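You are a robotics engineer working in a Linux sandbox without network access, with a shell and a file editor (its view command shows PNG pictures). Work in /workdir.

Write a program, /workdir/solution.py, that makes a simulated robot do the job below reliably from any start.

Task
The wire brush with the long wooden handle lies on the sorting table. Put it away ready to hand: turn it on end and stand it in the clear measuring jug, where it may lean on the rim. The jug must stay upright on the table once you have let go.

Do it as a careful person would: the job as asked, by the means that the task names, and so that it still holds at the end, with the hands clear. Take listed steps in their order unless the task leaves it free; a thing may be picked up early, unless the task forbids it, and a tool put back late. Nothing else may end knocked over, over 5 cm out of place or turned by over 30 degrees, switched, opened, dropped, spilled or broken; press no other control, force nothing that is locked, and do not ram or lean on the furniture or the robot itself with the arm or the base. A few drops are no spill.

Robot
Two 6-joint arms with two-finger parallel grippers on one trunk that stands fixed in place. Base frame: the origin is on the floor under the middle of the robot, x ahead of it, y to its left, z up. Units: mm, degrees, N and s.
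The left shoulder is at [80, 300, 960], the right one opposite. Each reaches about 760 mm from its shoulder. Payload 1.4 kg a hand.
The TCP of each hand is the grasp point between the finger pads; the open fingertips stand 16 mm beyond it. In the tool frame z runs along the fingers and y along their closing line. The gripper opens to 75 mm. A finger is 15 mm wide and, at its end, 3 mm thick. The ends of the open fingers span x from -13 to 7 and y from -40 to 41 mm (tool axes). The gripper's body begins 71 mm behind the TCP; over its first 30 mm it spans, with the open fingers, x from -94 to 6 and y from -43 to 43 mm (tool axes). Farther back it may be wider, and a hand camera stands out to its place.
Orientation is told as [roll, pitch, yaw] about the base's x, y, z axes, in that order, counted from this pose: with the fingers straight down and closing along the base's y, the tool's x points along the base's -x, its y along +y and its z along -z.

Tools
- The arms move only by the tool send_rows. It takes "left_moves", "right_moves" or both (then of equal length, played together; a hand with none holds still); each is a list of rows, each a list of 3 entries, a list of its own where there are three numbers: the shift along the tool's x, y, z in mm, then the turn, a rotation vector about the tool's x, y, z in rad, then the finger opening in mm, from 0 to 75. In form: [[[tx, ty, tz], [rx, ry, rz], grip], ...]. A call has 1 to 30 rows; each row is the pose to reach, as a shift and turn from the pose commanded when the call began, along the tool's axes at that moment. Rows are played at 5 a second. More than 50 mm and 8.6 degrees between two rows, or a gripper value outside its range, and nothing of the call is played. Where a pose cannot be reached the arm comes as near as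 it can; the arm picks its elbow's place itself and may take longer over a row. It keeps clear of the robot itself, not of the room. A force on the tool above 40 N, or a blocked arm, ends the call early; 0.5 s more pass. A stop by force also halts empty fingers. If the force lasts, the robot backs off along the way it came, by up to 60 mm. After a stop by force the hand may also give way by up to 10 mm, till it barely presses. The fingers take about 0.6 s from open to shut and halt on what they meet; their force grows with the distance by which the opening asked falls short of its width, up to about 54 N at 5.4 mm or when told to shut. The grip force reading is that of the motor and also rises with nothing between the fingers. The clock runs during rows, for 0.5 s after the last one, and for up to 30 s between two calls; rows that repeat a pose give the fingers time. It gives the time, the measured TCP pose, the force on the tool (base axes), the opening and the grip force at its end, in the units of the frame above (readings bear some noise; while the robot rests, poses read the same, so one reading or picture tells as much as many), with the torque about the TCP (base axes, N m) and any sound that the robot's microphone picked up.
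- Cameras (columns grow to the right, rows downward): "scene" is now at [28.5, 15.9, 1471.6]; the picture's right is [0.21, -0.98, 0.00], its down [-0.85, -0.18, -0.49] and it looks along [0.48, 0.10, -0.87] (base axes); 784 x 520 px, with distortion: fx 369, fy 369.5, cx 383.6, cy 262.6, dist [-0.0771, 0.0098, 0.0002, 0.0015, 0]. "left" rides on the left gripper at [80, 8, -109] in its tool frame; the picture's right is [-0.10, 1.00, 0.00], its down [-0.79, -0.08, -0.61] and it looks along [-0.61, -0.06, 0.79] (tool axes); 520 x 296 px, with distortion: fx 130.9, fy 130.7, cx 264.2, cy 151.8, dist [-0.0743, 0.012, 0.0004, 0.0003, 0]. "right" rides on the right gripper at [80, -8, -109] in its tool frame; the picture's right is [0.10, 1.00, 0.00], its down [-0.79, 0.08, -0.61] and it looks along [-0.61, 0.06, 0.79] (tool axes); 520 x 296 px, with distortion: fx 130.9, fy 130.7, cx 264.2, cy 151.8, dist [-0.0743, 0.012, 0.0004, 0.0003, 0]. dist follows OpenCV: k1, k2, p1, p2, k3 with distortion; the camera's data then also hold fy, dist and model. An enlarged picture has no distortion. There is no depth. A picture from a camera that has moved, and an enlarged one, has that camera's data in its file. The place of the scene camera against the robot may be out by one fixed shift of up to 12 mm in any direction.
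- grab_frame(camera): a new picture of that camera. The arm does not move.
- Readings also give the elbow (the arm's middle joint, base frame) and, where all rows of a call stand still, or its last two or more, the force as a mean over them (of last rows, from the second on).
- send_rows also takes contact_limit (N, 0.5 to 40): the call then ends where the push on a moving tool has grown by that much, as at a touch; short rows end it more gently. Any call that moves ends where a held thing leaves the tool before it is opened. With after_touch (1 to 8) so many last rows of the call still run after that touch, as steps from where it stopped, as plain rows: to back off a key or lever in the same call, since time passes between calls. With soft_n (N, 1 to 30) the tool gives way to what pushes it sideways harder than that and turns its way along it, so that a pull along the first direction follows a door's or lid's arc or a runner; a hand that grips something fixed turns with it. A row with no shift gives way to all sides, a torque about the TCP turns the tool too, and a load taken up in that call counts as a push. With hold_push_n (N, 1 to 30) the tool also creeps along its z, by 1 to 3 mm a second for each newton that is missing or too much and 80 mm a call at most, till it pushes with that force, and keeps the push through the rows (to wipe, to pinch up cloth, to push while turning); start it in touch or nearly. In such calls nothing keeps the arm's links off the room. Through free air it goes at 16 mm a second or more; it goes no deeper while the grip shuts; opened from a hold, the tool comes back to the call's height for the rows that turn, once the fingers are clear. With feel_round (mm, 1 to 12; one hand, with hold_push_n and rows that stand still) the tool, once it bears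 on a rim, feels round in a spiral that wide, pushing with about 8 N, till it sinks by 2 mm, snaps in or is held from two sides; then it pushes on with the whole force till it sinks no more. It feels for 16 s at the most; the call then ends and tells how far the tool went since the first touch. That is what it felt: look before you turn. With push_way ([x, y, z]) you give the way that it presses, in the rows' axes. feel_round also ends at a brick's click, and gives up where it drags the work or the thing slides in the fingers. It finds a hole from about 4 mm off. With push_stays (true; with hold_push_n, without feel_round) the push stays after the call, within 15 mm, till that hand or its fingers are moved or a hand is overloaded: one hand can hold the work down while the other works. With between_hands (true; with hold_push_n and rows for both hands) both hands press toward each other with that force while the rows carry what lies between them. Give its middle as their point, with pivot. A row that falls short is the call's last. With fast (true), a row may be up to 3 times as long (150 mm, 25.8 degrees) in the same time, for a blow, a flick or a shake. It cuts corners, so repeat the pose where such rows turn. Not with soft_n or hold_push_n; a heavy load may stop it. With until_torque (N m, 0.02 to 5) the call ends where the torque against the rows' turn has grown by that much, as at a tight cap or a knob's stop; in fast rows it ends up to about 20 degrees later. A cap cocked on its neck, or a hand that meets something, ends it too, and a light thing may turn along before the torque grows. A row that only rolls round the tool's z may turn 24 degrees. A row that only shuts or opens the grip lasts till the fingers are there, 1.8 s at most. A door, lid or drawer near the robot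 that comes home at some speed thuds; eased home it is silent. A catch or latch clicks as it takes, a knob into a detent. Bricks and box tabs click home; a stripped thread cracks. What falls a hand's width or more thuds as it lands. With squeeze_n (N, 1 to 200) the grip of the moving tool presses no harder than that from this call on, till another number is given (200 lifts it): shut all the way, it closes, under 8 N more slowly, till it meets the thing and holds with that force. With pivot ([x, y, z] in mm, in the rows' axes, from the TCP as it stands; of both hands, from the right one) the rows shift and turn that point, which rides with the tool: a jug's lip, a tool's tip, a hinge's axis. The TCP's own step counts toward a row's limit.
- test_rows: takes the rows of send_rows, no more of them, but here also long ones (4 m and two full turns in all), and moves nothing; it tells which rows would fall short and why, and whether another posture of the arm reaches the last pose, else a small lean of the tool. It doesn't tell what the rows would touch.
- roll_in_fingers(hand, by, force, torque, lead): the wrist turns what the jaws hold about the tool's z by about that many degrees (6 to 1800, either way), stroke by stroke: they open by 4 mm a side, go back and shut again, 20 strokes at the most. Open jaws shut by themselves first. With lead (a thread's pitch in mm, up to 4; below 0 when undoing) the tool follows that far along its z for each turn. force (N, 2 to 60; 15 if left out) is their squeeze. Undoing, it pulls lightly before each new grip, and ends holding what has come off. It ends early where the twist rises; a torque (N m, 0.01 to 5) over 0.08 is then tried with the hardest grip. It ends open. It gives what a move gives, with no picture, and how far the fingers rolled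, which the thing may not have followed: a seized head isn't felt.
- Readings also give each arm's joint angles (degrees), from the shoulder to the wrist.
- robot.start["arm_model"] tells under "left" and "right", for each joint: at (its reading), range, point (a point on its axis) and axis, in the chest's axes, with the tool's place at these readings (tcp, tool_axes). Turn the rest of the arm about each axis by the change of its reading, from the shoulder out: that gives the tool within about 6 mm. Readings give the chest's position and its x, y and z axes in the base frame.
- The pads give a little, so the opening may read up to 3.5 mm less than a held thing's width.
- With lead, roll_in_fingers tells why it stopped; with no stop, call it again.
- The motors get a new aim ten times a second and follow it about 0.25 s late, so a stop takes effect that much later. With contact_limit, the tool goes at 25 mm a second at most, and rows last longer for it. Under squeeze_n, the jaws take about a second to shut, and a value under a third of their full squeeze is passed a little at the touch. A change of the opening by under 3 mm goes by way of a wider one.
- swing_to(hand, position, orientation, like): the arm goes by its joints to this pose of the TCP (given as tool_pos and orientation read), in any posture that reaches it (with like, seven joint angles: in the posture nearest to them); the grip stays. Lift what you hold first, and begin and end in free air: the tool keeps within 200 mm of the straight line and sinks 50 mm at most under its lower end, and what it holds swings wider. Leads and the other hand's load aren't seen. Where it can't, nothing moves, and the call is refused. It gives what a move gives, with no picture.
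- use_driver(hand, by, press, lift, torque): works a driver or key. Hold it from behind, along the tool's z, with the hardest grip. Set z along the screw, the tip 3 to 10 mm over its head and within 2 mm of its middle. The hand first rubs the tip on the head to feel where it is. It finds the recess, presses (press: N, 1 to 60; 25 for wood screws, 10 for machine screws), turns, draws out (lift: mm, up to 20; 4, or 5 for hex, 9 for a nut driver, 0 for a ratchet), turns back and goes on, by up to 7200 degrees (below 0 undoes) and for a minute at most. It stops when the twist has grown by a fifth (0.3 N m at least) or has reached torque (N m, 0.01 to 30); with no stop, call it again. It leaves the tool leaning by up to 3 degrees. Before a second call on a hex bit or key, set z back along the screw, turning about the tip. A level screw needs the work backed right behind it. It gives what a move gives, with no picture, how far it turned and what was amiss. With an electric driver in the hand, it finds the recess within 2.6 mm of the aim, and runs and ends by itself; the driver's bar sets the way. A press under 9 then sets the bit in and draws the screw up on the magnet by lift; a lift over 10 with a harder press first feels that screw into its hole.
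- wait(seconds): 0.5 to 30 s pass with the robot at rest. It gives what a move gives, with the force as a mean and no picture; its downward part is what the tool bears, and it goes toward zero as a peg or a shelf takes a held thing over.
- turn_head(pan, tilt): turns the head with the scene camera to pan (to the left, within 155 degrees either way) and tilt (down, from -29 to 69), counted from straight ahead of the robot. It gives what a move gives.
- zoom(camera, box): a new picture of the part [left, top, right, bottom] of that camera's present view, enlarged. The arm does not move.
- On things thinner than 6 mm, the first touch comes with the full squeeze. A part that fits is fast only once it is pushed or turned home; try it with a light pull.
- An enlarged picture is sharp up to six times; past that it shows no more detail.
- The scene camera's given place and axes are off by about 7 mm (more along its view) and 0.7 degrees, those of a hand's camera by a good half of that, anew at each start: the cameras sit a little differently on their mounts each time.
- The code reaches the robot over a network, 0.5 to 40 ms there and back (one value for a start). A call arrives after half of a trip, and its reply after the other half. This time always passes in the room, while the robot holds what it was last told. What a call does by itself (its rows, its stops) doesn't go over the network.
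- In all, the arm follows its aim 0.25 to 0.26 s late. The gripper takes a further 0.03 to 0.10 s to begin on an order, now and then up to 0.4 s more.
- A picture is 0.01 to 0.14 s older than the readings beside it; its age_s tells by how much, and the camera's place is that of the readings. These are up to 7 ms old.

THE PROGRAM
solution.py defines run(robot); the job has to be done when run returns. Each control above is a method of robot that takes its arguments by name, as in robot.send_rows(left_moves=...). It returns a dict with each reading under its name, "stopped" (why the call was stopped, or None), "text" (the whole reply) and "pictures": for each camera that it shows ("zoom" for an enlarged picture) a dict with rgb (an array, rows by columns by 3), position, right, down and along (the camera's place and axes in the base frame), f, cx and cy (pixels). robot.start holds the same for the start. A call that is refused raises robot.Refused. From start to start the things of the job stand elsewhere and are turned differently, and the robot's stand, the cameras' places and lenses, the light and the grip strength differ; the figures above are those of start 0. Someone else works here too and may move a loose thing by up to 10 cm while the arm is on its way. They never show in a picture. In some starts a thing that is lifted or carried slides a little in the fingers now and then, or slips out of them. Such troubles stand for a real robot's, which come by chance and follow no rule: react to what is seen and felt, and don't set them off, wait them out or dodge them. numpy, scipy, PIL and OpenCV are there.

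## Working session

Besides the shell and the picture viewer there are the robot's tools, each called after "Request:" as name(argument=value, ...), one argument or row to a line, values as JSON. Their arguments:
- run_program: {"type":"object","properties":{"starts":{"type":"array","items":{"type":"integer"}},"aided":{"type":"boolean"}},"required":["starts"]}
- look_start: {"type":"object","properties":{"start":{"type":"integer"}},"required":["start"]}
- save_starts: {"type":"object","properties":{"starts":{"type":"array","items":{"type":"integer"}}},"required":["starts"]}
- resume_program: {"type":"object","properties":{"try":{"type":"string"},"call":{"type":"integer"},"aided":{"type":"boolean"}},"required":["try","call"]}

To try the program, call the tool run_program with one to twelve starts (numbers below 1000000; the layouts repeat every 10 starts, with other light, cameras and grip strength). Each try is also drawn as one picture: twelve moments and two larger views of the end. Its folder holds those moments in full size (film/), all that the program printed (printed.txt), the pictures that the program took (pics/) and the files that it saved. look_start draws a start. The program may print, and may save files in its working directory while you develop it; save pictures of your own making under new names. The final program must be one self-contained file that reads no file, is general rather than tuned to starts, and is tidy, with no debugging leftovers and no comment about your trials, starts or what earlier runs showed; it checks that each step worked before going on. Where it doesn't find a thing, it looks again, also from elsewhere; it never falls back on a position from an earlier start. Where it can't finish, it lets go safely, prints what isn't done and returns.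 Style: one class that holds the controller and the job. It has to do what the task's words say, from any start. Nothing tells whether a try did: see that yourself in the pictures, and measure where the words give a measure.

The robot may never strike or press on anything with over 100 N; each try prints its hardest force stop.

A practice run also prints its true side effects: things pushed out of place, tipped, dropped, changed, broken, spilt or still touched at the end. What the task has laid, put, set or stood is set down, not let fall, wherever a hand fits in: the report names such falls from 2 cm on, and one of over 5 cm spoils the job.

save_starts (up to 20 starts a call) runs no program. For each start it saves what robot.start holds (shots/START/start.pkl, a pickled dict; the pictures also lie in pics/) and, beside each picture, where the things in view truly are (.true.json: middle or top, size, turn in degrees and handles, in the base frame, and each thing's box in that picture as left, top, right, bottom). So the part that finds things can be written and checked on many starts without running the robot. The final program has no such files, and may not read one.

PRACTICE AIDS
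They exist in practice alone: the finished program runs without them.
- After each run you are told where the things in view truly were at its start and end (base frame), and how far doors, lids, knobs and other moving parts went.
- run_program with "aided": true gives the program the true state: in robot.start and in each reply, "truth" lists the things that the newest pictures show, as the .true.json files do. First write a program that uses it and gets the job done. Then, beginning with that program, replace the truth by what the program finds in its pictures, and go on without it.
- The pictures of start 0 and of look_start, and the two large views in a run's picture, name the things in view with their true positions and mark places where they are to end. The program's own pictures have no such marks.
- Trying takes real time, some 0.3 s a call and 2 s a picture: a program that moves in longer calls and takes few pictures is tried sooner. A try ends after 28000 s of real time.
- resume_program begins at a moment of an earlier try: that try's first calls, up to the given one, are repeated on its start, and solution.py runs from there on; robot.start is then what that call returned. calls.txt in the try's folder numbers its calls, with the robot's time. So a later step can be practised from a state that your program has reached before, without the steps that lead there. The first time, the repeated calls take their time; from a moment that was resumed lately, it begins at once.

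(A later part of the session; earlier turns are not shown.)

```bash
cd /workdir; sed -n 1,560p main.py
```

```text
"""Stands the wire brush, head down, in the clear measuring jug.

Poses are 4 x 4 matrices in the base frame; lengths are in mm and angles in degrees. The brush's
frame lies in the middle of its wood, with x toward the head and z away from the bristles. The
jug's frame lies in the middle of its base, with x toward its handle.
"""

from itertools import product

import cv2
import numpy as np
from numpy.linalg import inv, norm
from scipy import ndimage
from scipy.spatial.transform import Rotation

UP = np.array([0.0, 0.0, 1.0])
TABLE = 720.0
CELL = 8.0
MAP_X, MAP_Y = np.arange(208, 1100, CELL), np.arange(-800, 800, CELL)

SIDE = {"left": 1, "right": -1}
FINGERS_DOWN = np.diag([-1.0, 1.0, -1.0, 1.0])
UPPER_ARM, FOREARM, FOREARM_BEND, WRIST_LINK = 264.0, 252.2, np.radians(13.76), 74.0
WRIST_IN_TOOL = np.array([[-44.0, 0.0, -166.3]])
JOINT_LOW = np.array([-95.0, -35.0, 38.0, -83.0, -72.0, -113.0])
JOINT_HIGH = np.array([95.0, 110.0, 155.0, 83.0, 72.0, 113.0])
JOINT_DRAG = np.array([0.15, 0.5, 0.25, 0.35, 0.2, 0.2])  # how far friction holds each joint back
TRUNK_BOXES = np.array([[[-200, -400, 0], [150, 400, 900]], [[-200, -90, 0], [110, 90, 1600]]])
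HAND_BALLS = np.array([(x, side * y, z, radius) for x, y, z, radius in (
    (-3, 1, 8, 8), (-12, 3, -15, 14), (-30, 4, -40, 20), (-12, 4, -62, 18), (-70, 4, -62, 20),
    (-20, 22, -88, 28), (-68, 22, -88, 28)) for side in (1, -1)]
    + [(-44, 0, -125, 38), (-44, 0, -166, 48), (87, 0, -120, 22), (40, 0, -118, 14)], float)
FINGER_SIDES = np.array([1, -1] * 5 + [0] * 8)  # which way each ball moves as the hand opens
OPEN, NARROW = 72.0, 50.0
SAG = 7.0  # how far a hand that is held level hangs below its reading

JUG_HEIGHT, JUG_RIM, JUG_BASE, JUG_FLOOR = 145.0, 59.0, 50.3, 2.0
JUG_HANDLE_BOX = np.array([[-72.0, -12.0, 30.0], [101.0, 12.0, 142.0]])
JUG_HANDLE = np.array([[68, 0, 135], [76, 0, 135], [84, 0, 135]]
                      + [[96.7 - 0.42 * k, 0, 112 - 10.3 * k] for k in range(7)])
OVER_JUG = JUG_HEIGHT + 50.0

HEAD_BOX = np.array([[0.0, -15.0, -7.0], [131.0, 15.0, 7.0]])
BRISTLE_BOX = np.array([[13.0, -12.0, -33.0], [121.0, 12.0, -7.5]])
BRUSH_FOOT = np.array([[133.0, 0.0, -11.0]])
BRUSH_BALANCE = np.array([[40.0, 0.0, 0.0]])
BRUSH_BALLS = np.array([[x, 0, 0, 13] for x in (-120, -90, -60, -30)]
                       + [[x, 0, -13, 21] for x in (10, 45, 80, 113)], float)
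BRUSH_RESTS = ((33.0, 0.0), (15.0, 84.0), (15.0, -84.0), (7.0, 180.0))  # wood's height and roll

HEAD_VIEWS = ((-3, 53), (-25, 58), (20, 58), (0, 45))
JUG_SEEN, BRUSH_SEEN = 0.4, 0.7
NO_WAY = 1000.0
ATTEMPTS = 14


# Geometry

def vec(x, y, z):
    return np.stack(np.broadcast_arrays(x, y, z), -1).astype(float)


def unit(v):
    return v / np.maximum(norm(v, axis=-1, keepdims=True), 1e-9)


def pose(shift=(0, 0, 0), turn=(0, 0, 0)):
    """Poses from shifts and rotation vectors."""
    shift, turn = np.broadcast_arrays(np.asarray(shift, float), np.radians(turn))
    frames = np.tile(np.eye(4), shift.shape[:-1] + (1, 1))
    turns = Rotation.from_rotvec(turn.reshape(-1, 3).copy()).as_matrix()
    frames[..., :3, :3] = turns.reshape(turn.shape + (3,))
    frames[..., :3, 3] = shift
    return frames


def place_of(frames):
    return frames[..., :3, 3]


def turn_of(frames):
    return Rotation.from_matrix(frames[..., :3, :3]).as_rotvec(degrees=True)


def heading_of(frame):
    return np.degrees(np.arctan2(frame[1, 0], frame[0, 0]))


def on_table(spots, height=0.0, roll=0.0):
    """Poses of a level thing from rows of x, y and heading."""
    x, y, heading = np.moveaxis(np.asarray(spots), -1, 0)
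    return pose(vec(x, y, TABLE + height), vec(0, 0, heading)) @ pose(turn=(roll, 0, 0))


def raised(frames, height):
    return pose(height * UP) @ frames


def backed(tools, distance):
    """The tool poses drawn up from a lying thing, square to the fingers' closing line."""
    closing = tools[..., :3, 1]
    return pose(distance * unit(UP - closing[..., 2:] * closing)) @ tools


def squared(tools, brush):
    """The lying brush's pose once the closing fingers have turned it square to them."""
    closing, pivot = tools[..., :3, 1] * [1, 1, 0], place_of(tools)
    skew = np.arctan(closing @ brush[:3, 0] / (np.cross(closing, brush[:3, 0]) @ UP))
    return pose(pivot, vec(0, 0, np.degrees(skew))) @ pose(-pivot) @ brush


def to_base(frames, points):
    return points @ np.swapaxes(frames[..., :3, :3], -1, -2) + frames[..., None, :3, 3]


def to_frame(frames, points):
    return (points - frames[..., None, :3, 3]) @ frames[..., :3, :3]


def signed_distance(excess):
    return norm(np.maximum(excess, 0), axis=-1) + np.minimum(excess.max(-1), 0)


def box_distance(box, points):
    return signed_distance(np.maximum(box[0] - points, points - box[1]))


def crosses(box, points, rays):
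    """Whether rays that leave the points pass through the box."""
    ends = (box[:, None, None] - points) / (rays + 1e-9)
    return np.maximum(ends.min(0).max(-1), 0) < ends.max(0).min(-1)


def shortfall(value, good, poor):
    """A cost that is 0 from good upward and 1 at poor."""
    return (np.maximum(good - value, 0) / (good - poor)) ** 2


def climb(score, start, spread, probes, count=150, first_count=None):
    """Maximises score(trials, probe) by the cross-entropy method, one round for each probe."""
    rng = np.random.default_rng(0)
    best = mean = np.array(start, float)
    scatter = np.diag(np.square(spread, dtype=float))
    least = scatter * 3e-4
    size = first_count or count
    for probe in probes:
        trials = np.vstack([best, mean, rng.multivariate_normal(mean, scatter, size)])
        elite = trials[np.argsort(-score(trials, probe))[:count // 8]]
        centre = elite.mean(0) if size > count else mean
        scatter = (elite - centre).T @ (elite - centre) / len(elite) + least
        best, mean, size = elite[0], elite.mean(0), count
    return best


# Arm model

def arm_base(hand):
    return np.array([60.0, 300.0 * SIDE[hand], 960.0])


def joints_for(hand, tools):
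    """Joint angles for tool poses; beyond the reach, the elbow's angle falls below its range."""
    x, y, z = (tools[..., :3, k] for k in range(3))
    wrist = to_base(tools, WRIST_IN_TOOL)[..., 0, :] - arm_base(hand)
    swing = np.arctan2(wrist[..., 1], wrist[..., 0])
    outward = vec(np.cos(swing), np.sin(swing), 0)
    pitch = np.arctan2((z * outward).sum(-1), -z[..., 2])
    yaw = np.arcsin(np.clip((z * np.cross(UP, outward)).sum(-1), -1, 1))
    yaw_axis = outward * np.cos(pitch)[..., None] + UP * np.sin(pitch)[..., None]
    roll = np.arctan2((yaw_axis * y).sum(-1), -(yaw_axis * x).sum(-1))
    ahead = norm(wrist[..., :2], axis=-1) - 20 - WRIST_LINK * np.sin(pitch)
    above = wrist[..., 2] + WRIST_LINK * np.cos(pitch)
    cosine = (ahead ** 2 + above ** 2 - UPPER_ARM ** 2 - FOREARM ** 2) / (2 * UPPER_ARM * FOREARM)
    bend = np.arccos(np.clip(cosine, -1, 1)) - np.maximum(cosine - 1, 0)
    shoulder = np.arctan2(ahead, above) - np.arctan2(FOREARM * np.sin(bend),
                                                     UPPER_ARM + FOREARM * np.cos(bend))
    elbow = bend + FOREARM_BEND
    nod = np.pi - pitch - shoulder - elbow
    return np.degrees(np.stack([swing, shoulder, elbow, nod, yaw, roll], -1))


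def slack(joints):
    """Degrees left to the nearest joint limit."""
    return np.minimum(joints - JOINT_LOW, JOINT_HIGH - joints).min(-1)


def nearest_joints(hand, tools):
    """Joint angles within the limits that bring the tool close to each pose."""
    joints = joints_for(hand, tools)
    joints += np.maximum(JOINT_LOW[2] - joints[..., 2:3], 0) * [0, -0.5, 1, -0.5, 0, 0]
    return np.clip(joints, JOINT_LOW, JOINT_HIGH)


def arm_at(hand, joints, gap=OPEN):
    """Tool poses, and the centres and radii of balls that cover the arm, fingertips first."""
    swing, shoulder, elbow, nod, yaw, roll = np.moveaxis(np.radians(joints)[..., None], -2, 0)
    outward = np.concatenate([np.cos(swing), np.sin(swing), 0 * swing], -1)

    def link(angle):
        return outward * np.sin(angle) + UP * np.cos(angle)

    pitch = shoulder + elbow + nod
    top = arm_base(hand) + 20 * outward
    middle = top + UPPER_ARM * link(shoulder)
    end = middle + FOREARM * link(shoulder + elbow - FOREARM_BEND)
    wrist = end + WRIST_LINK * link(pitch)
    z = link(pitch) * np.cos(yaw) + np.cross(UP, outward) * np.sin(yaw)
    under = link(pitch + np.pi / 2)
    x = under * np.cos(roll) + np.cross(z, under) * np.sin(roll)
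    tools = np.tile(np.eye(4), z.shape[:-1] + (1, 1))
    tools[..., :3, :] = np.stack([x, np.cross(z, x), z, wrist], -1)
    tools = tools @ pose(-WRIST_IN_TOOL[0])

    balls = HAND_BALLS[:, :3] + vec(0, FINGER_SIDES * np.asarray(gap)[..., None] / 2, 0)
    links = [wrist - 55 * under] + [end + (middle - end) * k / 5 for k in range(5)]
    links += [middle + (top - middle) * k / 4 for k in range(5)]
    centres = np.concatenate([to_base(tools, balls), np.stack(links, -2)], -2)
    return tools, centres, np.r_[HAND_BALLS[:, 3], 36, 46, 38, 38, 42, 50, 66, 50, 42, 42, 55]


def least_opening(grasps):
    """The opening that the fingers need to pass the brush, which grows with their skew."""
    return np.minimum(NARROW + 40 * np.abs(grasps[..., 0, 1]), OPEN)


# Pictures

def project(view, points):
    relative = points - view["position"]
    depth = np.maximum(relative @ view["along"], 1.0)
    x, y = relative @ view["right"] / depth, relative @ view["down"] / depth
    if "dist" in view:
        k1, k2, p1, p2, k3 = view["dist"]
        r2 = np.minimum(x * x + y * y, 25)
        gain = 1 + r2 * (k1 + r2 * (k2 + r2 * k3)) + 2 * p1 * y + 2 * p2 * x
        x, y = x * gain + p2 * r2, y * gain + p1 * r2
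    return np.stack([view["cx"] + view["f"] * x, view["cy"] + view.get("fy", view["f"]) * y], -1)


def sample(view, layers, points):
    """The layers' values where a 2-D array of points is seen; NaN outside the picture."""
    pixels = np.clip(project(view, points), -9, 9999).astype(np.float32)
    return cv2.remap(layers, pixels, None, cv2.INTER_LINEAR, borderValue=(np.nan,) * 4)


def colours(view):
    """Log lightness, red over blue and green tint, each counted from the bare table's."""
    smooth = cv2.GaussianBlur(view["rgb"].astype(np.float32), (0, 0), 1.0)
    red, green, blue = cv2.split(np.log(smooth + 6))
    light, warm, tint = (red + green + blue) / 3, red - blue, green - (red + blue) / 2
    pallor = light - 10 * np.maximum(np.abs(tint) - 0.04, 0)
    bare = pallor >= np.percentile(pallor, 65)
    return [layer - np.median(layer[bare]) for layer in (light, warm, tint)], bare


def feature_layers(view, centres, radii):
    """Lightness, wood colour, fine grain, and whether one of the given balls may hide a pixel."""
    (light, warm, tint), bare = colours(view)
    wood = np.maximum(warm + 2 * np.minimum(tint, 0) - 4 * np.maximum(tint - 0.08, 0), -0.08)
    grey = np.log(view["rgb"].mean(2, dtype=np.float32) + 12)
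    grain = cv2.GaussianBlur(np.abs(grey - cv2.medianBlur(grey, 5)), (0, 0), 2.0)
    grain = np.tanh(np.maximum(grain / (np.median(grain[bare]) + 1e-3) - 1.5, 0) / 1.5)
    rows, columns = np.indices(light.shape)
    rays = unit(view["along"] + (columns[..., None] - view["cx"]) / view["f"] * view["right"]
                + (rows[..., None] - view["cy"]) / view["f"] * view["down"])
    hidden = np.zeros(light.shape, bool)
    for offset, radius in zip(centres - view["position"], radii):
        if norm(offset) > radius + 15:
            hidden |= rays @ offset > np.sqrt(offset @ offset - radius ** 2)
    return np.dstack([light, wood, grain, hidden]).astype(np.float32)


def rating(match, hidden):
    """The mean match of the points that can be seen, and their share of all points."""
    shown = np.isfinite(match) & (hidden < 0.5)
    return np.where(shown, match, 0).sum(-1) / np.maximum(shown.sum(-1), 1), shown.mean(-1)


def brush_match(view, frames, probe):
    """How well the picture shows the brush at each pose: score, mean match and share seen."""
    eye = to_frame(frames, view["position"])
    stations = np.linspace(-116, 116, 18)
    spine = vec(np.r_[stations, stations, [-121] * 4, [118] * 4], 0, 0)
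    swing = np.radians(np.r_[[0] * 18, [180] * 18, -40, -75, -105, -140, 40, 75, 105, 140])
    half_width = np.interp(spine[:, :1], [-115, -9, 16], [12, 10, 15])
    rays = unit(eye - spine)
    across = unit(np.cross(rays, [1.0, 0.0, 0.0]))
    normal = across * np.cos(swing)[:, None] + np.cross(across, rays) * np.sin(swing)[:, None]
    outline = (spine + (half_width - 4.5) * unit(normal * [1, 1, 0])
               + 2.5 * np.sign(normal) * UP + 4.5 * normal)
    pixel = norm(eye - spine, axis=-1, keepdims=True) / view["f"]
    probe = np.minimum(probe * np.maximum(pixel, 1), 7)
    inside = outline - probe * normal
    inner = sample(view, view["layers"], to_base(frames, inside))
    step = inner - sample(view, view["layers"], to_base(frames, outline + probe * normal))
    wooden = np.clip(inner[..., 1] / 0.12, 0, 1)
    match = wooden * (np.tanh(np.maximum(step[..., 1], 0) / 0.2)
                      + np.tanh(np.hypot(step[..., 1] / 0.25, step[..., 0] / 0.5))) / 2
    match = np.where(crosses(BRISTLE_BOX, inside, rays), 0.6 * inner[..., 2] * (1 - wooden), match)

    tufts = vec(np.linspace(22, 112, 5)[:, None, None], [[-7], [7]], [-16, -27]).reshape(-1, 3)
    found = sample(view, view["layers"], to_base(frames, tufts))
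    wiry = found[..., 2] * np.clip(1.5 - found[..., 1] / 0.12, 0, 1) - 0.4
    wiry *= (1 - found[..., 3]) * ~crosses(HEAD_BOX, tufts, unit(eye - tufts))
    score = (np.nan_to_num(np.maximum(match, 0.45 * inner[..., 3]), nan=0.45).mean(-1)
             + 0.25 * np.nan_to_num(wiry).mean(-1))
    return score, *rating(match, inner[..., 3])


def fit_brush(view, frames, spread, leniency=0.0):
    """The best of the poses frames(trials) for trials near zero, or None if it is not seen."""
    def score(trials, probe):
        doubt = 0.008 * np.square(trials / spread).sum(1)
        return brush_match(view, frames(trials), probe)[0] - doubt

    best = climb(score, np.zeros(len(spread)), spread, (6, 5, 4, 3, 3, 2.5, 2, 2, 2, 2), 240, 5000)
    brush = frames(best[None])
    _, match, share = np.ravel(brush_match(view, brush, 2.5))
    glare = np.mean(view["rgb"].min(2) > 245)
    return brush[0] if match > 0.55 - min(leniency + 0.5 * glare, 0.2) and share > 0.1 else None


def jug_match(view, frames, probe, body_only=False):
    """How well the picture shows the jug at each pose: score, mean match and share seen.

    Each clear wall dims what lies behind it, so every edge has a known darker side.
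    """
    eye = to_frame(frames, view["position"])
    angle = np.radians(np.arange(0, 360, 15 if body_only else 7.5))
    ring = vec(np.cos(angle), np.sin(angle), 0)
    spout = 0 if body_only else 12 * np.exp(-((angle[:, None] - np.pi) / 0.27) ** 2)
    edges, darker = [], []
    for loop, wall in (((JUG_RIM + spout) * ring + JUG_HEIGHT * UP, -UP),
                       (JUG_BASE * ring[::2] + JUG_FLOOR * UP, UP)):
        normal = unit(np.cross(np.roll(loop, 1, 0) - np.roll(loop, -1, 0), eye - loop))
        edges.append(np.broadcast_to(loop, normal.shape))
        darker.append(normal * np.sign(normal @ wall)[..., None])
    share = np.linspace(0.1, 0.9, 5 if body_only else 10)[:, None]
    flare = JUG_RIM - JUG_BASE
    graze = (JUG_BASE + flare * eye[..., 2] / JUG_HEIGHT) / norm(eye[..., :2], axis=-1)
    for way in (1, -1):
        bearing = np.arctan2(eye[..., 1], eye[..., 0]) + way * np.arccos(np.minimum(graze, 1))
        outward = vec(np.cos(bearing), np.sin(bearing), 0)
        edges.append(outward * (JUG_BASE + flare * share) + JUG_HEIGHT * share * UP)
        darker.append(np.broadcast_to(-outward, edges[-1].shape))
        if not body_only:
            normal = way * unit(np.cross(np.gradient(JUG_HANDLE, axis=0), eye - JUG_HANDLE))
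            edges.append(JUG_HANDLE + 4.4 * normal + np.sign(normal) * [0, 7.5, 0])
            darker.append(-normal)
    edges, darker = np.concatenate(edges, 1), np.concatenate(darker, 1)
    bright = sample(view, view["layers"], to_base(frames, edges - probe * darker))
    step = (bright - sample(view, view["layers"], to_base(frames, edges + probe * darker)))
    match = np.tanh(step[..., 0] / 0.06) / (1 + (step[..., 0] / 0.4) ** 4)
    return np.nan_to_num(match).mean(-1), *rating(match, bright[..., 3])


class BrushJob:
    """Controller and job. A step that fails raises RuntimeError, and the job looks anew."""

    def __init__(self, robot):
        self.robot = robot
        self.reply = robot.start
        self.aim = {hand: self.tool(hand) for hand in SIDE}
        self.sent = dict(self.aim)  # the aim with the lead that makes up for friction
        self.opening = dict.fromkeys(SIDE, OPEN)
        self.scene = None  # the newest whole scene picture
        self.scene_shift = np.zeros(3)  # correction of the scene camera's place
        self.edge_map = np.zeros((len(MAP_X), len(MAP_Y)))  # distance inside the table's edge
        self.free_map = np.zeros_like(self.edge_map)  # distance from the edge and other things
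        self.height_map = np.zeros_like(self.edge_map)  # height of other things on the table
        self.jug = None
        self.jug_filled = False
        self.rest = BRUSH_RESTS[0]
        self.hand = None  # the hand at work
        self.held = None  # the brush's pose in that hand's tool frame
        self.taken_at = None  # the tool's pose where it took the brush
        self.sag = SAG
        self.regrasps = 0
        self.failed = []  # tool poses at which taking the brush went wrong

    # Moving

    def tool(self, hand):
        turn = Rotation.from_euler("xyz", self.reply[f"{hand}_orientation"], degrees=True)
        return pose(self.reply[f"{hand}_tool_pos"], turn.as_rotvec(degrees=True)) @ FINGERS_DOWN

    def gap(self, hand):
        return self.reply[f"{hand}_finger_gap"]

    def play(self, hand, path):
        """Sends rows of joint angles, each led a little to make up for the joints' friction."""
        motion = np.diff(path, axis=0, prepend=[joints_for(hand, self.aim[hand])])
        leads = [joints_for(hand, self.sent[hand]) - joints_for(hand, self.aim[hand])]
        for change in motion:
            leads.append(np.clip(leads[-1] + np.clip(8 * change, -JOINT_DRAG, JOINT_DRAG),
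                                 -JOINT_DRAG, JOINT_DRAG))
        tools = arm_at(hand, path + leads[1:])[0]
        for part in np.array_split(np.arange(len(path)), -(-len(path) // 30)):
            steps = inv(self.sent[hand]) @ tools[part]
            rows = [[shift.tolist(), turn.tolist(), self.opening[hand]]
                    for shift, turn in zip(place_of(steps), np.radians(turn_of(steps)))]
            self.reply = self.robot.send_rows(**{f"{hand}_moves": rows})
            self.aim[hand], self.sent[hand] = arm_at(hand, path[part[-1]])[0], tools[part[-1]]
            if self.reply["stopped"]:
                self.aim[hand] = self.sent[hand] = self.tool(hand)
            if self.held is not None and self.gap(self.hand) < 7:
                self.held, self.jug_filled = None, True
                raise RuntimeError("the brush slipped out of the fingers")
            if self.reply["stopped"]:
                return

    def follow(self, hand, path, stride=26.0):
        """Plays a finely spaced path of joint angles, easing in and out."""
        tools = arm_at(hand, path)[0]
        steps = inv(tools[:-1]) @ tools[1:]
        effort = np.max([norm(place_of(steps), axis=1) / stride, norm(turn_of(steps), axis=1) / 6.5,
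                         np.abs(np.diff(path, axis=0)).max(1) / 8], 0)
        effort = np.r_[0, np.cumsum(effort + 1e-6)]
        rows = np.arange(int(effort[-1]) + 3)
        pace = np.cumsum(np.minimum(np.minimum(rows, rows[::-1]) + 1, 3))
        joints = [np.interp(pace / pace[-1] * effort[-1], effort, column) for column in path.T]
        self.play(hand, np.transpose(joints))
        if self.reply["stopped"]:
            raise RuntimeError(f"the {hand} arm was stopped")
        if norm(place_of(self.aim[hand]) - place_of(self.tool(hand))) > 50:
            raise RuntimeError(f"the {hand} arm fell short of its goal")

    def line(self, hand, goal, stride=16.0):
        """Goes to the goal as straight as the joints allow."""
        change = inv(self.aim[hand]) @ goal
        share = np.linspace(0, 1, 40)[:, None]
        tools = self.aim[hand] @ pose(share * place_of(change), share * turn_of(change))
        path = np.vstack([joints_for(hand, tools[0]), nearest_joints(hand, tools)])
        self.follow(hand, path, stride)

    def steer(self, hand, goal, tolerance, tries=3):
        """Goes straight on until the reading is close to the goal; returns what is still amiss."""
        for _ in range(tries):
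            sag = np.clip(place_of(self.aim[hand]) - place_of(self.tool(hand)), -12, 12)
            self.line(hand, pose(sag) @ goal)
            miss = norm(place_of(goal) - place_of(self.tool(hand)))
            if not tolerance < miss < 20:
                break
        return miss

    def travel(self, hand, goal):
        """Goes to the goal on a curve in joint space that keeps clear of everything."""
        start, end = joints_for(hand, self.aim[hand]), nearest_joints(hand, goal)
        held = self.held if hand == self.hand else None
        ends = np.min(self.room(hand, np.array([start, end]), held, whole_robot=True), 0)

        def curves(bends, count=44):
            t = np.linspace(0, 1, count)[:, None]
            bulge = 4 * t * (1 - t) * ((1 - t) * bends[..., None, :6] + t * bends[..., None, 6:])
            return np.clip(start + t * t * (3 - 2 * t) * (end - start) + bulge,
                           np.minimum(JOINT_LOW, start), np.maximum(JOINT_HIGH, start))

        def pinch(room):
            """How far a path comes closer to anything than its two ends make necessary."""
            t = np.linspace(0, 1, room.shape[-1])
            due = np.minimum(np.minimum(ends[0] + 100 * t, ends[1] + 100 * (1 - t)), 35)
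            return (due - room).max(-1)

        def score(bends, _):
            path = curves(bends)
            from_jug, from_rest = self.room(hand, path, held, whole_robot=True)
            cost = (2 * shortfall(from_jug, 60, 25) + 2 * shortfall(from_rest, 50, 20)
                    + 0.5 * shortfall(from_jug, 130, 40))
            if held is not None:
                balance = to_base(arm_at(hand, path)[0] @ held, BRUSH_BALANCE)[..., 0, :]
                cost += shortfall(self.lookup(self.free_map, balance), 200, 50)
                cost += ((balance[..., 2] - TABLE) / 300) ** 2
            return (-cost.mean(-1) - norm(np.diff(path, axis=-2), axis=-1).sum(-1) / 150
                    - pinch(np.minimum(from_jug, from_rest)) / 8)

        spread = np.tile([12, 12, 15, 15, 12, 12], 2) * min(1, 0.1 + norm(end - start) / 60)
        ways = []
        for height in (30, 120, 220, 320):
            arch = nearest_joints(hand, raised(np.array([self.aim[hand], goal]), height))
            bends = climb(score, np.ravel(arch - [start, end]), spread, range(10), 160)
            room = np.min(self.room(hand, curves(bends), held, whole_robot=True), 0)
            ways.append((pinch(room), curves(bends, 150)))
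            if ways[-1][0] < 4:
                break
        tightness, path = min(ways, key=lambda way: way[0])
        if tightness > 25:
            raise RuntimeError(f"the {hand} arm has no clear way")
        self.follow(hand, path)

    def touch_down(self, hand, most):
        """Sinks in small steps; if the hand stops following, eases the pressure and says so."""
        lag = self.tool(hand)[2, 3] - self.aim[hand][2, 3]
        for _ in range(0, most, 10):
            self.line(hand, raised(self.aim[hand], -10))
            excess = self.tool(hand)[2, 3] - self.aim[hand][2, 3] - lag
            if excess > 11:
                self.line(hand, raised(self.aim[hand], excess - 11))
                return True
        return False

    def set_fingers(self, hand, opening):
        self.opening[hand] = opening
        self.play(hand, np.array([joints_for(hand, self.aim[hand])] * 4))

    def park(self, hand):
        goal = (pose((290, 480 * SIDE[hand], 1030), (0, 0, 38 * SIDE[hand]))
                @ pose(turn=(0, -20, 0)) @ FINGERS_DOWN)
        if norm(place_of(goal) - place_of(self.tool(hand))) > 40:
            if self.opening[hand] < NARROW:
                self.set_fingers(hand, self.widest_opening(hand, self.aim[hand]))
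            lacking = TABLE + 130 - self.tool(hand)[2, 3]
            if lacking > 10:
                self.line(hand, backed(self.aim[hand], lacking))
            self.travel(hand, goal)

    # Seeing

    def view_of(self, picture, camera):
        """The picture with its camera's corrected place and its feature layers."""
        shift, margin = (self.scene_shift, 8) if camera == "scene" else (0, 0)
        view = dict(picture, position=picture["position"] + shift)
        arms = [arm_at(hand, joints_for(hand, self.tool(hand)), self.gap(hand)) for hand in SIDE]
        view["layers"] = feature_layers(view, np.vstack([arm[1] for arm in arms]),
                                        np.hstack([arm[2] for arm in arms]) + margin)
        return view

    def close_up(self, point, reach):
        """An enlarged scene picture of all within reach of the point."""
        height, width = self.scene["rgb"].shape[:2]
        point = point - self.scene_shift
        depth = (point - self.scene["position"]) @ self.scene["along"]
        size = np.array([width, height])
        half = size * min(reach * self.scene["f"] / depth / height, 0.5)
        middle = np.clip(project(self.scene, point), half, size - half)
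        box = [int(edge) for edge in np.r_[middle - half, middle + half]]
        return self.view_of(self.robot.zoom(camera="scene", box=box)["pictures"]["zoom"], "scene")

    def hand_view(self, hand):
        return self.view_of(self.robot.grab_frame(camera=hand)["pictures"][hand], hand)

    def overview(self, pan, tilt):
        """Turns the head and takes a whole scene picture."""
        if np.abs(np.subtract(self.reply["head pan, tilt"], (pan, tilt))).max() > 1:
            self.reply = self.robot.turn_head(pan=pan, tilt=tilt)
        self.scene = self.robot.grab_frame(camera="scene")["pictures"]["scene"]
        return self.view_of(self.scene, "scene")

    def map_table(self, view):
        """Maps where the table ends and how high the coloured things on it may be."""
        grid = vec(MAP_X[:, None], MAP_Y, TABLE)
        (light, warm, tint), _ = colours(view)
        pale = sample(view, light, grid)
        light -= np.nanpercentile(pale, 85)
        warm -= np.median(sample(view, warm, grid)[pale > np.nanpercentile(pale, 70)])
        busy = cv2.GaussianBlur(np.abs(tint - cv2.blur(tint, (7, 7))), (0, 0), 3)
        things = (tint > 0.1) | (warm < -0.4) | ((warm > 0.7) & (tint < -0.2)) | (busy > 0.025)
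        things = ndimage.binary_fill_holes(ndimage.binary_closing(things, np.ones((11, 11))))
        labels, count = ndimage.label(ndimage.binary_opening(things, np.ones((9, 9))))
        lit = np.r_[False, ndimage.mean(light, labels, np.arange(1, count + 1)) > -1.1]
        things = lit[labels]
```

```bash
cd /workdir; sed -n 560,1090p main.py
```

```text
        things = lit[labels]

        edgy = cv2.morphologyEx(light, cv2.MORPH_GRADIENT, np.ones((3, 3))) > 0.2
        brown = np.maximum(warm + 2 * np.minimum(tint, 0), 0)
        bare = ndimage.binary_erosion((light - 1.5 * brown > -0.55) & ~things & ~edgy)
        bare = sample(view, bare.astype(np.float32), grid) > 0.5
        labels, _ = ndimage.label(ndimage.binary_opening(bare, np.ones((5, 5))))
        bare = labels == 1 + np.argmax(np.bincount(labels.ravel(), minlength=2)[1:])

        levels = [sample(view, things.astype(np.float32), grid + height * UP) > 0.5
                  for height in range(0, 180, 20)]
        table = ndimage.grey_closing(bare | levels[0], size=(11, 11))
        self.height_map = ndimage.maximum_filter(20.0 * np.cumprod(levels, 0).sum(0), 9)
        self.edge_map, self.free_map = (
            CELL * (ndimage.distance_transform_edt(area) - ndimage.distance_transform_edt(~area))
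            for area in (table, np.pad((table & ~levels[0])[1:-1, 1:-1], 1)))

    def lookup(self, table_map, points):
        cells = ((points - self.scene_shift)[..., :2] - [MAP_X[0], MAP_Y[0]]) / CELL
        cells = np.clip(np.rint(cells).astype(int), 0, np.array(table_map.shape) - 1)
        return table_map[cells[..., 0], cells[..., 1]]

    def shift_scene(self, shift):
        """Shifts all that the scene camera shows, so that it agrees with the arm's readings."""
        self.scene_shift = self.scene_shift + shift
        if self.jug is not None:
            self.jug = pose(shift) @ self.jug

    def jug_places(self, view, middle, reach, step):
        """The likeliest places of the jug on the table within reach of a point."""
        span = np.arange(-reach, reach + 1, step)
        spots = vec(middle[0] + span[:, None], middle[1] + span, 0).reshape(-1, 3)
        spots = spots[(self.lookup(self.edge_map, spots) > 0) & (spots[:, 0] > MAP_X[0])]
        scores = np.hstack([jug_match(view, on_table(part), 4, body_only=True)[0]
                            for part in np.array_split(spots, 1 + len(spots) // 8000)])
        scores -= 0.15 * (self.lookup(self.height_map, spots) > 0)
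        for _ in range(4):
            best = spots[scores.argmax()]
            scores[norm(spots - best, axis=1) < 25] = -1
            yield best

    def fit_jug(self, view, spot):
        """The jug's best pose near the spot, with its score, mean match and share seen."""
        def score(spots, probe, body_only=False):
            return jug_match(view, on_table(spots), probe, body_only)[0]

        spot = climb(lambda spots, probe: score(spots, probe, True), spot, (4, 4, 0), (3, 2, 2))
        spots = spot + vec(0, 0, np.arange(0, 360, 3))
        scores = score(spots, 2.5)
        scores[scores < ndimage.maximum_filter1d(scores, 5, mode="wrap")] = -1
        fits = np.array([climb(score, each, (2.5, 2.5, 4), (2.5, 2, 1.5, 1.5), 80)
                         for each in spots[np.argsort(-scores)[:5]]])
        jug = on_table(fits[score(fits, 2).argmax()])
        return jug, *np.ravel(jug_match(view, jug[None], 2))

    def find_jug(self, overview):
        fits = []
        for spot in self.jug_places(overview, (500, 0), 480, 5):
            view = self.close_up(vec(spot[0], spot[1], TABLE + 75), 150)
            fits.append(self.fit_jug(view, next(self.jug_places(view, spot, 40, 4))))
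            if fits[-1][1] > JUG_SEEN + 0.1:
                break
        jug, score, _, _ = max(fits, key=lambda fit: fit[1])
        return jug if score > JUG_SEEN else None

    def track_jug(self, view):
        """Updates the jug's pose from a picture of its surroundings; tells whether it is seen."""
        fits = [self.fit_jug(view, spot)
                for spot in (place_of(self.jug) * [1, 1, 0],
                             *self.jug_places(view, place_of(self.jug), 128, 4))]
        jug, score, match, share = max(fits, key=lambda fit: fit[1])
        seen = score > JUG_SEEN or (match > JUG_SEEN and share > 0.5)
        if seen:
            self.jug = jug
        return seen

    def brush_places(self, view):
        """The likeliest places and headings of a long strip of wood on the table."""
        grid = vec(np.arange(200, 950, 7)[:, None], np.arange(-600, 600, 7), TABLE + 20)
        wood = np.nan_to_num(sample(view, view["layers"], grid)[..., 1])
        ridge = cv2.blur(cv2.morphologyEx(wood, cv2.MORPH_TOPHAT, np.ones((7, 7))), (3, 3))
        ridge *= self.lookup(self.edge_map, grid) > -20
        ridge *= np.where(self.lookup(self.height_map, grid) > 0, 0.4, 1)
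        seeds = grid.reshape(-1, 3)[np.argsort(-ridge.ravel())[:400]]
        spots = vec(seeds[:, :1], seeds[:, 1:2], np.arange(0, 360, 5)).reshape(-1, 3)
        scores = brush_match(view, on_table(spots, 20), 6)[0]
        for _ in range(3):
            best = spots[scores.argmax()]
            scores[norm((spots - best)[:, :2], axis=1) < 80] = -1
            yield best

    def fit_lying_brush(self, view, spot):
        """The best pose near the spot, with its way of resting and its score."""
        eye, fits = view["position"], []
        for rest, turn in product(BRUSH_RESTS, (0, 180)):
            def score(spots, probe, rest=rest):
                return brush_match(view, on_table(spots, *rest), probe)[0]

            scale = (eye[2] - TABLE - rest[0]) / (eye[2] - TABLE - 20)
            start = np.r_[eye[:2] + scale * (spot[:2] - eye[:2]), spot[2] + turn]
            best = climb(score, start, (12, 12, 3), (6, 5, 4, 3, 3, 2, 2, 2))
            fits.append((on_table(best, *rest), rest, score(best[None], 2)[0]))
        return max(fits, key=lambda fit: fit[2])

    def find_lying_brush(self, overview):
        fits = []
        for spot in self.brush_places(overview):
            view = self.close_up(vec(spot[0], spot[1], TABLE + 20), 170)
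            fits.append(self.fit_lying_brush(view, spot))
            if fits[-1][2] > BRUSH_SEEN:
                break
        return max(fits, key=lambda fit: fit[2])

    def find_standing_brush(self):
        """The best pose of a brush that stands head down in the jug, and its score."""
        view = self.close_up(place_of(self.jug) + 130 * UP, 200)

        def frames(trials):
            lean = (trials[:, 2:4] - trials[:, :2]) / JUG_HEIGHT
            turn = np.degrees(np.arctan(vec(-lean[:, 1], lean[:, 0], 0)))
            foot = place_of(self.jug) + vec(trials[:, 0], trials[:, 1], JUG_FLOOR)
            return pose(foot, turn) @ self.upright(trials[:, 4])

        def score(trials, probe):
            beyond = (shortfall(-norm(trials[:, :2], axis=1), -40, -60)
                      + shortfall(-norm(trials[:, 2:4], axis=1), -65, -85))
            return brush_match(view, frames(trials), probe)[0] - beyond

        fits = np.array([climb(score, (0, 0, 0, 0, spin), (20, 20, 30, 30, 30),
                               (6, 5, 4, 3, 3, 2, 2, 2), 200, 3000) for spin in range(0, 360, 90)])
        scores = score(fits, 2)
        return frames(fits)[scores.argmax()], scores.max()

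    def brush_below(self, hand, expected):
        """The lying brush's pose as the hand's camera shows it, or None."""
        roll = pose(turn=(self.rest[1], 0, 0))

        def frames(trials):
            turn = vec(0, trials[:, 3], trials[:, 4])
            return expected @ inv(roll) @ pose(trials[:, :3], turn) @ roll

        leniency = 0.04 * (len(self.failed) - 1)
        return fit_brush(self.hand_view(hand), frames, (20, 20, 7, 2.5, 5), leniency)

    def brush_in_fingers(self):
        """The held brush's pose as the camera of its hand shows it, or None."""
        tool = self.tool(self.hand)

        def frames(trials):
            slide = pose(vec(trials[:, 4], 0, 0), vec(trials[:, 5], 0, 0))
            return tool @ pose(trials[:, :3], vec(0, trials[:, 3], 0)) @ self.held @ slide

        return fit_brush(self.hand_view(self.hand), frames, (4, 4, 4, 6, 18, 5))

    def brush_in_hand(self, view):
        """The held brush's pose as the scene picture shows it, or None."""
        tool = raised(self.tool(self.hand), -self.sag)

        def frames(trials):
            return pose(trials[:, :3]) @ tool @ pose(turn=trials[:, 3:]) @ self.held

        return fit_brush(view, frames, (14, 14, 9, 4, 7, 4))

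    # Planning

    def room_for(self, centres, radii):
        """Free distance of each ball from the jug, and from the table, its things and the trunk."""
        from_rest = centres[..., 2] - TABLE - self.lookup(self.height_map, centres)
        for box in TRUNK_BOXES:
            from_rest = np.minimum(from_rest, box_distance(box, centres))
        if self.jug is None:
            return np.full(from_rest.shape, 1e3), from_rest - radii
        local = to_frame(self.jug, centres)
        radius, height = (100, 275) if self.jug_filled else (JUG_RIM + 1, JUG_HEIGHT)
        excess = np.stack([norm(local[..., :2], axis=-1) - radius, local[..., 2] - height], -1)
        from_jug = np.minimum(signed_distance(excess), box_distance(JUG_HANDLE_BOX, local))
        return from_jug - radii, from_rest - radii

    def room(self, hand, joints, held=None, whole_robot=False, gap=OPEN):
        """Least free distance of the arm and its load from the jug, and from all the rest."""
        tools, arm, arm_radii = arm_at(hand, joints, gap)
        centres, radii = arm[..., :-4, :], arm_radii[:-4]
        if held is not None:
            load = to_base(tools @ held, BRUSH_BALLS[:, :3])
            centres, radii = np.concatenate([centres, load], -2), np.r_[radii, BRUSH_BALLS[:, 3]]
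        from_jug, from_rest = self.room_for(centres, radii)
        if not whole_robot:
            from_rest[..., :4] += 14  # the fingertips may come down to the table
            return from_jug.min(-1), from_rest.min(-1)
        other = "left" if hand == "right" else "right"
        _, other_arm, _ = arm_at(other, joints_for(other, self.tool(other)))
        for ball in other_arm[[0, 14, -10, -7, -5, -2]]:
            from_rest = np.minimum(from_rest, norm(centres - ball, axis=-1) - radii - 80)
        from_rest = from_rest.min(-1)
        if held is not None:
            apart = norm(load[..., [0, -1], None, :] - arm[..., None, -10:, :], axis=-1)
            from_rest = np.minimum(from_rest, (apart - arm_radii[-10:]).min((-1, -2)))
        return from_jug.min(-1), from_rest

    def widest_opening(self, hand, tool, least=NARROW):
        """How far the fingers may open at this pose and still keep clear of the jug."""
        from_jug = self.room(hand, nearest_joints(hand, tool))[0]
        return float(np.clip(OPEN + 2 * (from_jug - 20), least, OPEN))

    def upright(self, spins):
        """Poses of the brush, head down, with its foot at the origin."""
        return pose(turn=vec(0, 0, spins)) @ pose(turn=(0, 90, 0)) @ pose(-BRUSH_FOOT[0])

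    def stand_options(self, hand, held):
        """Tool poses that hold the brush about upright over the jug, and the cost of each."""
        spin, lean = np.array(list(product(range(0, 360, 6), (0, -5, 5, -10, 10)))).T
        brushes = pose(-JUG_HEIGHT / 2 * UP) @ self.upright(spin)
        leaning = pose(turn=lean[:, None] * (brushes @ inv(held))[:, :3, 1])
        brushes = pose(place_of(self.jug) + (OVER_JUG + JUG_HEIGHT / 2) * UP) @ leaning @ brushes
        tools = brushes @ inv(held)
        joints = np.array([joints_for(hand, raised(tools, height))
                           for height in (10, -OVER_JUG / 2, -OVER_JUG)])
        spare = slack(joints).min(0)
        able = spare > -2
        cost = np.full(spare.shape, NO_WAY)
        if able.any():
            room = np.min(self.room(hand, joints[-1, able]), 0)
            cost[able] = (shortfall(spare[able], 14, 2) + shortfall(room, 35, 15)
                          + (lean[able] / 10) ** 2 + NO_WAY * (room < 0)
                          + 3 * self.hidden_share(hand, joints[0, able], brushes[able]))
        return tools, cost

    def hidden_share(self, hand, joints, brushes):
        """How much of the brush's head and the jug's rim the arm hides from the scene camera."""
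        eye = self.scene["position"] + self.scene_shift
        angle = np.radians(np.arange(0, 360, 45))
        rim = to_base(self.jug, vec(JUG_RIM * np.cos(angle), JUG_RIM * np.sin(angle), JUG_HEIGHT))
        head = to_base(brushes, vec(np.linspace(0, 133, 8), 0, 0))
        rays = unit(np.concatenate([head, np.broadcast_to(rim, head.shape)], 1) - eye)
        _, centres, radii = arm_at(hand, joints, 22)
        aside = norm(np.cross(rays[:, :, None], (centres - eye)[:, None]), axis=-1) - radii
        return np.clip(1 - aside.min(-1) / 30, 0, 1).mean(-1)

    def reach_cost(self, hand, tools, gaps=OPEN):
        """The cost of taking or leaving the brush on the table with the tool at each pose."""
        joints = np.array([joints_for(hand, backed(tools, distance)) for distance in (0, 55)])
        spare = slack(joints).min(0)
        cost = np.full(spare.shape, NO_WAY)
        able = spare > 0
        if able.any():
            gaps = np.broadcast_to(gaps, able.shape)[able]
            from_jug, from_rest = np.min(self.room(hand, joints[:, able], gap=gaps), 1)
            cost[able] = (shortfall(spare[able], 10, -1) + 2 * shortfall(from_rest, 20, 8)
                          + 2 * shortfall(from_jug, 50, 20) + 6 * shortfall(from_jug, 14, 2)
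                          + NO_WAY * (from_jug < -5))
        for failed in self.failed:
            cost += 0.4 * np.exp(-(norm(place_of(tools) - place_of(failed), axis=-1) / 25) ** 2)
        return cost

    def grasps(self, stations, tilts, rolls=(0,), skews=(0,)):
        """Tool poses over a level brush, and the cost of each.

        The tool stands at a station along the brush, points toward its head by the tilt, leans
        sideways by the roll, is turned from square by the skew, and has its camera toward the one
        end or the other.
        """
        choices = product(stations, tilts, rolls, skews, (0, 180))
        station, tilt, roll, skew, facing = np.array(list(choices)).T
        depth = max(-6, 16 - self.rest[0])
        aside = 13 * np.sin(np.radians(self.rest[1])) * (station > BRISTLE_BOX[0, 0])
        tools = (pose(vec(station, 0, 0), vec(0, 0, skew)) @ pose(turn=vec(roll, 0, 0))
                 @ pose(vec(0, aside, depth), vec(0, -tilt, 0))
                 @ pose(turn=vec(0, 0, facing)) @ FINGERS_DOWN)
        cost = ((roll / 14) ** 2 + (tilt / 80) ** 2 + (skew / 22) ** 2 + (aside / 20) ** 2
                + shortfall(-np.abs(station), -70, -105))
        return tools, cost

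    def swing_cost(self, tools, brush):
        """The cost of the lying brush's being turned toward other things by the closing fingers."""
        balls = to_base(np.concatenate([[brush], squared(tools, brush)]), BRUSH_BALLS[:, :3])
        from_jug = self.room_for(balls, BRUSH_BALLS[:, 3])[0]
        room = np.minimum(from_jug, self.lookup(self.free_map, balls) - BRUSH_BALLS[:, 3]).min(-1)
        return shortfall(room[1:] - min(room[0], 20), 0, -8)

    def standing_grasps(self, hand, stations):
        """Grasps of the handle with which this hand can stand the brush in the jug."""
        grasps, cost = self.grasps(stations, (-8, 0, 10, 20, 30, 40))
        helds = inv(grasps) @ pose(turn=(self.rest[1], 0, 0))
        cost += ((grasps[:, 0, 3] + 70) / 50) ** 2
        cost += shortfall(grasps[:, 0, 2], 0.35, -0.25)
        cost += [self.stand_options(hand, held)[1].min() for held in helds]
        return grasps[cost < NO_WAY], cost[cost < NO_WAY]

    def handy_spots(self):
        """Free level poses for the brush, and the cost of going on from each or from near it."""
        grid = vec(*np.meshgrid(range(260, 760, 30), range(-510, 511, 30), range(0, 360, 15)))
        levels = on_table(grid, self.rest[0])
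        balls = to_base(levels, BRUSH_BALLS[:, :3])
        inside = self.lookup(self.free_map, balls)
        inside = np.minimum(inside[..., 4:].min(-1), inside.min(-1) + 30)
        from_jug = self.room_for(balls, BRUSH_BALLS[:, 3])[0].min(-1)
        free = (inside > 45) & (from_jug > 30)
        direct = np.full(free.shape, 20.0)
        for hand in SIDE:
            for grasp, cost in zip(*self.standing_grasps(hand, (-70,))):
                cost = cost + self.reach_cost(hand, levels[free] @ grasp)
                direct[free] = np.minimum(direct[free], cost)
        nearby = ndimage.uniform_filter(np.minimum(direct, 2), 3, mode="wrap")
        onward = (direct + nearby) / 2 + shortfall(inside, 150, 45) + shortfall(from_jug, 100, 30)
        return levels[free], onward[free]

    def best_spot(self, hand, grasp, start, levels, onward):
        """The best tool pose for laying the brush down, coming from start, and its cost."""
        tools = levels @ grasp
        way = norm(joints_for(hand, tools) - joints_for(hand, start), axis=-1)
        cost = onward + self.reach_cost(hand, tools) + way / 400
        return (tools[cost.argmin()], cost.min()) if len(cost) else (start, NO_WAY)

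    def choose_grasp(self, level):
        """The hand, its grasp, and whether that grasp serves to stand the brush in the jug."""
        plans = []
        for hand in SIDE:
            grasps, cost = self.standing_grasps(hand, (-55, -70, -85))
            cost = cost + self.reach_cost(hand, level @ grasps, least_opening(grasps))
            plans += [(each, hand, grasp, True) for each, grasp in zip(cost, grasps)]
        detour = 1.0 + self.regrasps
        if min((plan[0] for plan in plans), default=NO_WAY) > detour + 0.3:
            levels, onward = self.handy_spots()
            good = np.argsort(onward)[:1200]
            grasps, awkward = self.grasps((100, 70, 40, -40, -70, -95, -112), range(-50, 51, 10),
                                          (0, -12, 12, -25, 25, -38, 38), range(-30, 31, 10))
            awkward += ((grasps[:, 0, 3] - BRUSH_BALANCE[0, 0]) / 180) ** 2
            awkward += self.swing_cost(level @ grasps, level)
            for hand in SIDE:
                cost = awkward + self.reach_cost(hand, level @ grasps, least_opening(grasps))
                for k in np.argsort(cost)[:min(40, np.sum(cost < NO_WAY))]:
                    _, later = self.best_spot(hand, grasps[k], level @ grasps[k],
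                                              levels[good], onward[good])
                    plans.append((detour + cost[k] + later, hand, grasps[k], False))
        cost, *plan = min(plans, key=lambda plan: plan[0], default=(NO_WAY,))
        if cost >= NO_WAY:
            raise RuntimeError("the brush is out of reach")
        return plan

    # The job

    def survey(self):
        """Finds the jug and returns the lying brush's pose, or None if it stands in the jug."""
        self.shift_scene(-self.scene_shift)
        missing = "jug"
        for number, (pan, tilt) in enumerate(HEAD_VIEWS):
            overview = self.overview(pan, tilt)
            if number == 0:
                self.map_table(overview)
            jug = self.find_jug(overview)
            if jug is None:
                continue
            self.jug, missing = jug, "brush"
            standing = self.find_standing_brush()[1] if self.hand else 0
            if standing > BRUSH_SEEN and self.jug_filled:
                return None
            brush, rest, lying = self.find_lying_brush(overview)
            if standing > max(0.5, lying - 0.1 * self.jug_filled):
                return None
            if lying > BRUSH_SEEN - 0.04 * number:
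                self.rest, self.jug_filled = rest, False
                return brush
        raise RuntimeError(f"the {missing} is not to be seen")

    def home_in(self, hand, goal, held, gain=1.0):
        """The goal of the hand, corrected by where its camera shows the brush."""
        seen = self.brush_below(hand, goal @ held)
        if seen is not None:
            shift = (place_of(seen @ inv(held)) - place_of(goal)) * [1, 1, 0]
            twist = heading_of(seen @ inv(goal @ held))
            if norm(shift) < 55 and abs(twist) < 12:
                turned = pose(turn=(0, 0, gain * twist)) @ pose(-place_of(goal)) @ goal
                return pose(place_of(goal) + gain * shift) @ turned
        raise RuntimeError("the brush is no longer where it was")

    def pick(self, hand, brush, planned):
        """Comes down on the brush in steps, guided by the hand's camera, and lifts it."""
        self.hand, held = hand, inv(planned) @ brush
        self.failed.append(planned)
        self.opening[hand] = self.widest_opening(hand, planned, least_opening(inv(held)))
        self.travel(hand, raised(backed(planned, 55), 95))
        goal = self.home_in(hand, planned, held, 0.6)
        self.line(hand, raised(backed(goal, 55), 95))
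        for _ in range(3):
            jug = place_of(self.jug)
            if self.track_jug(self.close_up(jug + 75 * UP, 230)):
                if norm(place_of(self.jug) - jug) > 15:
                    raise RuntimeError("the jug is no longer where it was")
            self.steer(hand, backed(goal, 55), 10)
            before, goal = goal, self.home_in(hand, goal, held)
            if norm(place_of(goal) - place_of(planned)) > 50:
                raise RuntimeError("the brush is no longer where it was")
            if norm(place_of(goal) - place_of(before)) < 12:
                break
        _, match, share = np.ravel(brush_match(self.close_up(place_of(brush), 170), brush[None], 3))
        if match > 0.6 and share > 0.15:
            self.shift_scene(0.6 * (place_of(goal) - place_of(planned)))
        if self.room(hand, nearest_joints(hand, goal), gap=self.opening[hand])[0] < -8:
            raise RuntimeError("the jug is in the hand's way")
        if self.steer(hand, goal, 4) > 12:
            raise RuntimeError("the fingers do not get down beside the brush")
        self.set_fingers(hand, 0.0)
        if not 8 < self.gap(hand) < 44:
            raise RuntimeError("the fingers missed the brush")
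        self.held, self.taken_at, self.sag = inv(planned) @ squared(planned, brush), goal, SAG
        self.line(hand, backed(goal, 70))
        self.failed.clear()
        self.check_grasp()

    def check_grasp(self):
        """Notes how the brush now lies in the fingers."""
        brush = self.brush_in_fingers()
        if brush is not None:
            self.held = inv(self.tool(self.hand)) @ brush

    def lay_down(self):
        """Lays the held brush where its handle can be taken well, or else where it lay."""
        hand = self.hand
        grasp = pose(turn=(self.rest[1], 0, 0)) @ inv(self.held)
        goal, cost = self.best_spot(hand, grasp, self.aim[hand], *self.handy_spots())
        if cost >= NO_WAY:
            goal = self.taken_at
        self.travel(hand, backed(goal, 70))
        self.line(hand, raised(goal, 15))
        self.touch_down(hand, 30)
        self.held = None
        self.regrasps += 1
        self.set_fingers(hand, OPEN)

    def look_at_load(self):
        """Finds the jug and the held brush in one picture; returns its pose there in the tool."""
        self.check_grasp()
        view = self.close_up(place_of(self.jug) + 190 * UP, 260)
        brush = self.brush_in_hand(view)
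        if not self.track_jug(view) or brush is None:
            raise RuntimeError("the brush is not to be seen over the jug")
        tool = self.tool(self.hand)
        shift = (place_of(tool) - place_of(brush @ inv(self.held))) * [1, 1, 0]
        self.shift_scene(shift)
        return inv(tool) @ pose(shift) @ brush

    def over_floor(self, load):
        """The load's foot, and the part that will meet the rim, counted from the jug's floor."""
        points = BRUSH_FOOT - [[0, 0, 0], [JUG_HEIGHT, 0, 0]]
        floor = place_of(self.jug) + JUG_FLOOR * UP
        return to_base(self.tool(self.hand) @ load, points) - floor

    def align_over_jug(self):
        """Turns the brush on end over the jug's middle; returns its pose in the tool."""
        hand, load = self.hand, self.held
        for _ in range(7):
            tools, cost = self.stand_options(hand, load)
            way = norm(joints_for(hand, tools) - joints_for(hand, self.tool(hand)), axis=-1)
            best = np.argmin(cost + np.sqrt(way) / 8)
            if cost[best] >= NO_WAY:
                raise RuntimeError("the jug is out of reach with this grasp")
            if way[best] > 20:
                self.travel(hand, raised(tools[best], 15))
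            else:
                self.steer(hand, tools[best], 15)
            load = self.look_at_load()
            offsets = self.over_floor(load)[:, :2]
            if norm(offsets, axis=1).max() < 19 and norm(offsets.mean(0)) < 8:
                return load
        raise RuntimeError("the brush does not come to rest over the jug")

    def lower_into_jug(self):
        """Lowers the brush into the jug; if it does not go in, lifts it again and says so."""
        hand, load = self.hand, self.align_over_jug()
        above = self.aim[hand]
        self.line(hand, raised(above, -25))
        if self.touch_down(hand, int(self.over_floor(load)[0, 2] - JUG_HEIGHT) + 40):
            self.sag += np.clip(self.over_floor(load)[0, 2] - JUG_HEIGHT, -20, 20)
        else:
            self.line(hand, raised(self.aim[hand], 30 - self.over_floor(load)[0, 2]))
        self.track_jug(self.close_up(place_of(self.jug) + 75 * UP, 230))
        foot = self.over_floor(load)[0]
        inside = foot[2] < 70 and norm(foot[:2]) < JUG_BASE
        if not inside:
            self.line(hand, above)
        return inside

    def stand_in_jug(self):
        """Sets the brush on the jug's floor, lets go and draws the hand back."""
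        hand = self.hand
        if not any(self.lower_into_jug() for _ in range(3)):
            raise RuntimeError("the brush does not go into the jug")
        self.touch_down(hand, 70)
        self.held, self.jug_filled = None, True
        self.set_fingers(hand, OPEN)
        self.line(hand, raised(self.aim[hand], 20) @ pose((0, 0, -40)), 8)
        self.line(hand, raised(self.aim[hand], 110))

    def clear_hands(self):
        """Lays down what is held and takes both arms out of the way."""
        if self.held is not None:
            self.lay_down()
        for hand in SIDE:
            self.park(hand)

    def attempt(self):
        """Looks at the table and does the next part of the job; tells whether none was left."""
        self.clear_hands()
        brush = self.survey()
        if brush is None:
            return True
        level = brush @ pose(turn=(-self.rest[1], 0, 0))
        hand, grasp, serves = self.choose_grasp(level)
        self.pick(hand, brush, level @ grasp)
        if serves:
            self.stand_in_jug()
        return False

    def run(self):
        for step in [self.attempt] * ATTEMPTS + [self.clear_hands] * 2:
            try:
                if step():
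                    print("Done: the brush stands in the upright jug.")
                    return
            except (RuntimeError, self.robot.Refused) as trouble:
                print(f"Setback: {trouble}.")
        print("Not done: the brush was not seen standing in the jug.")


def run(robot):
    BrushJob(robot).run()
```

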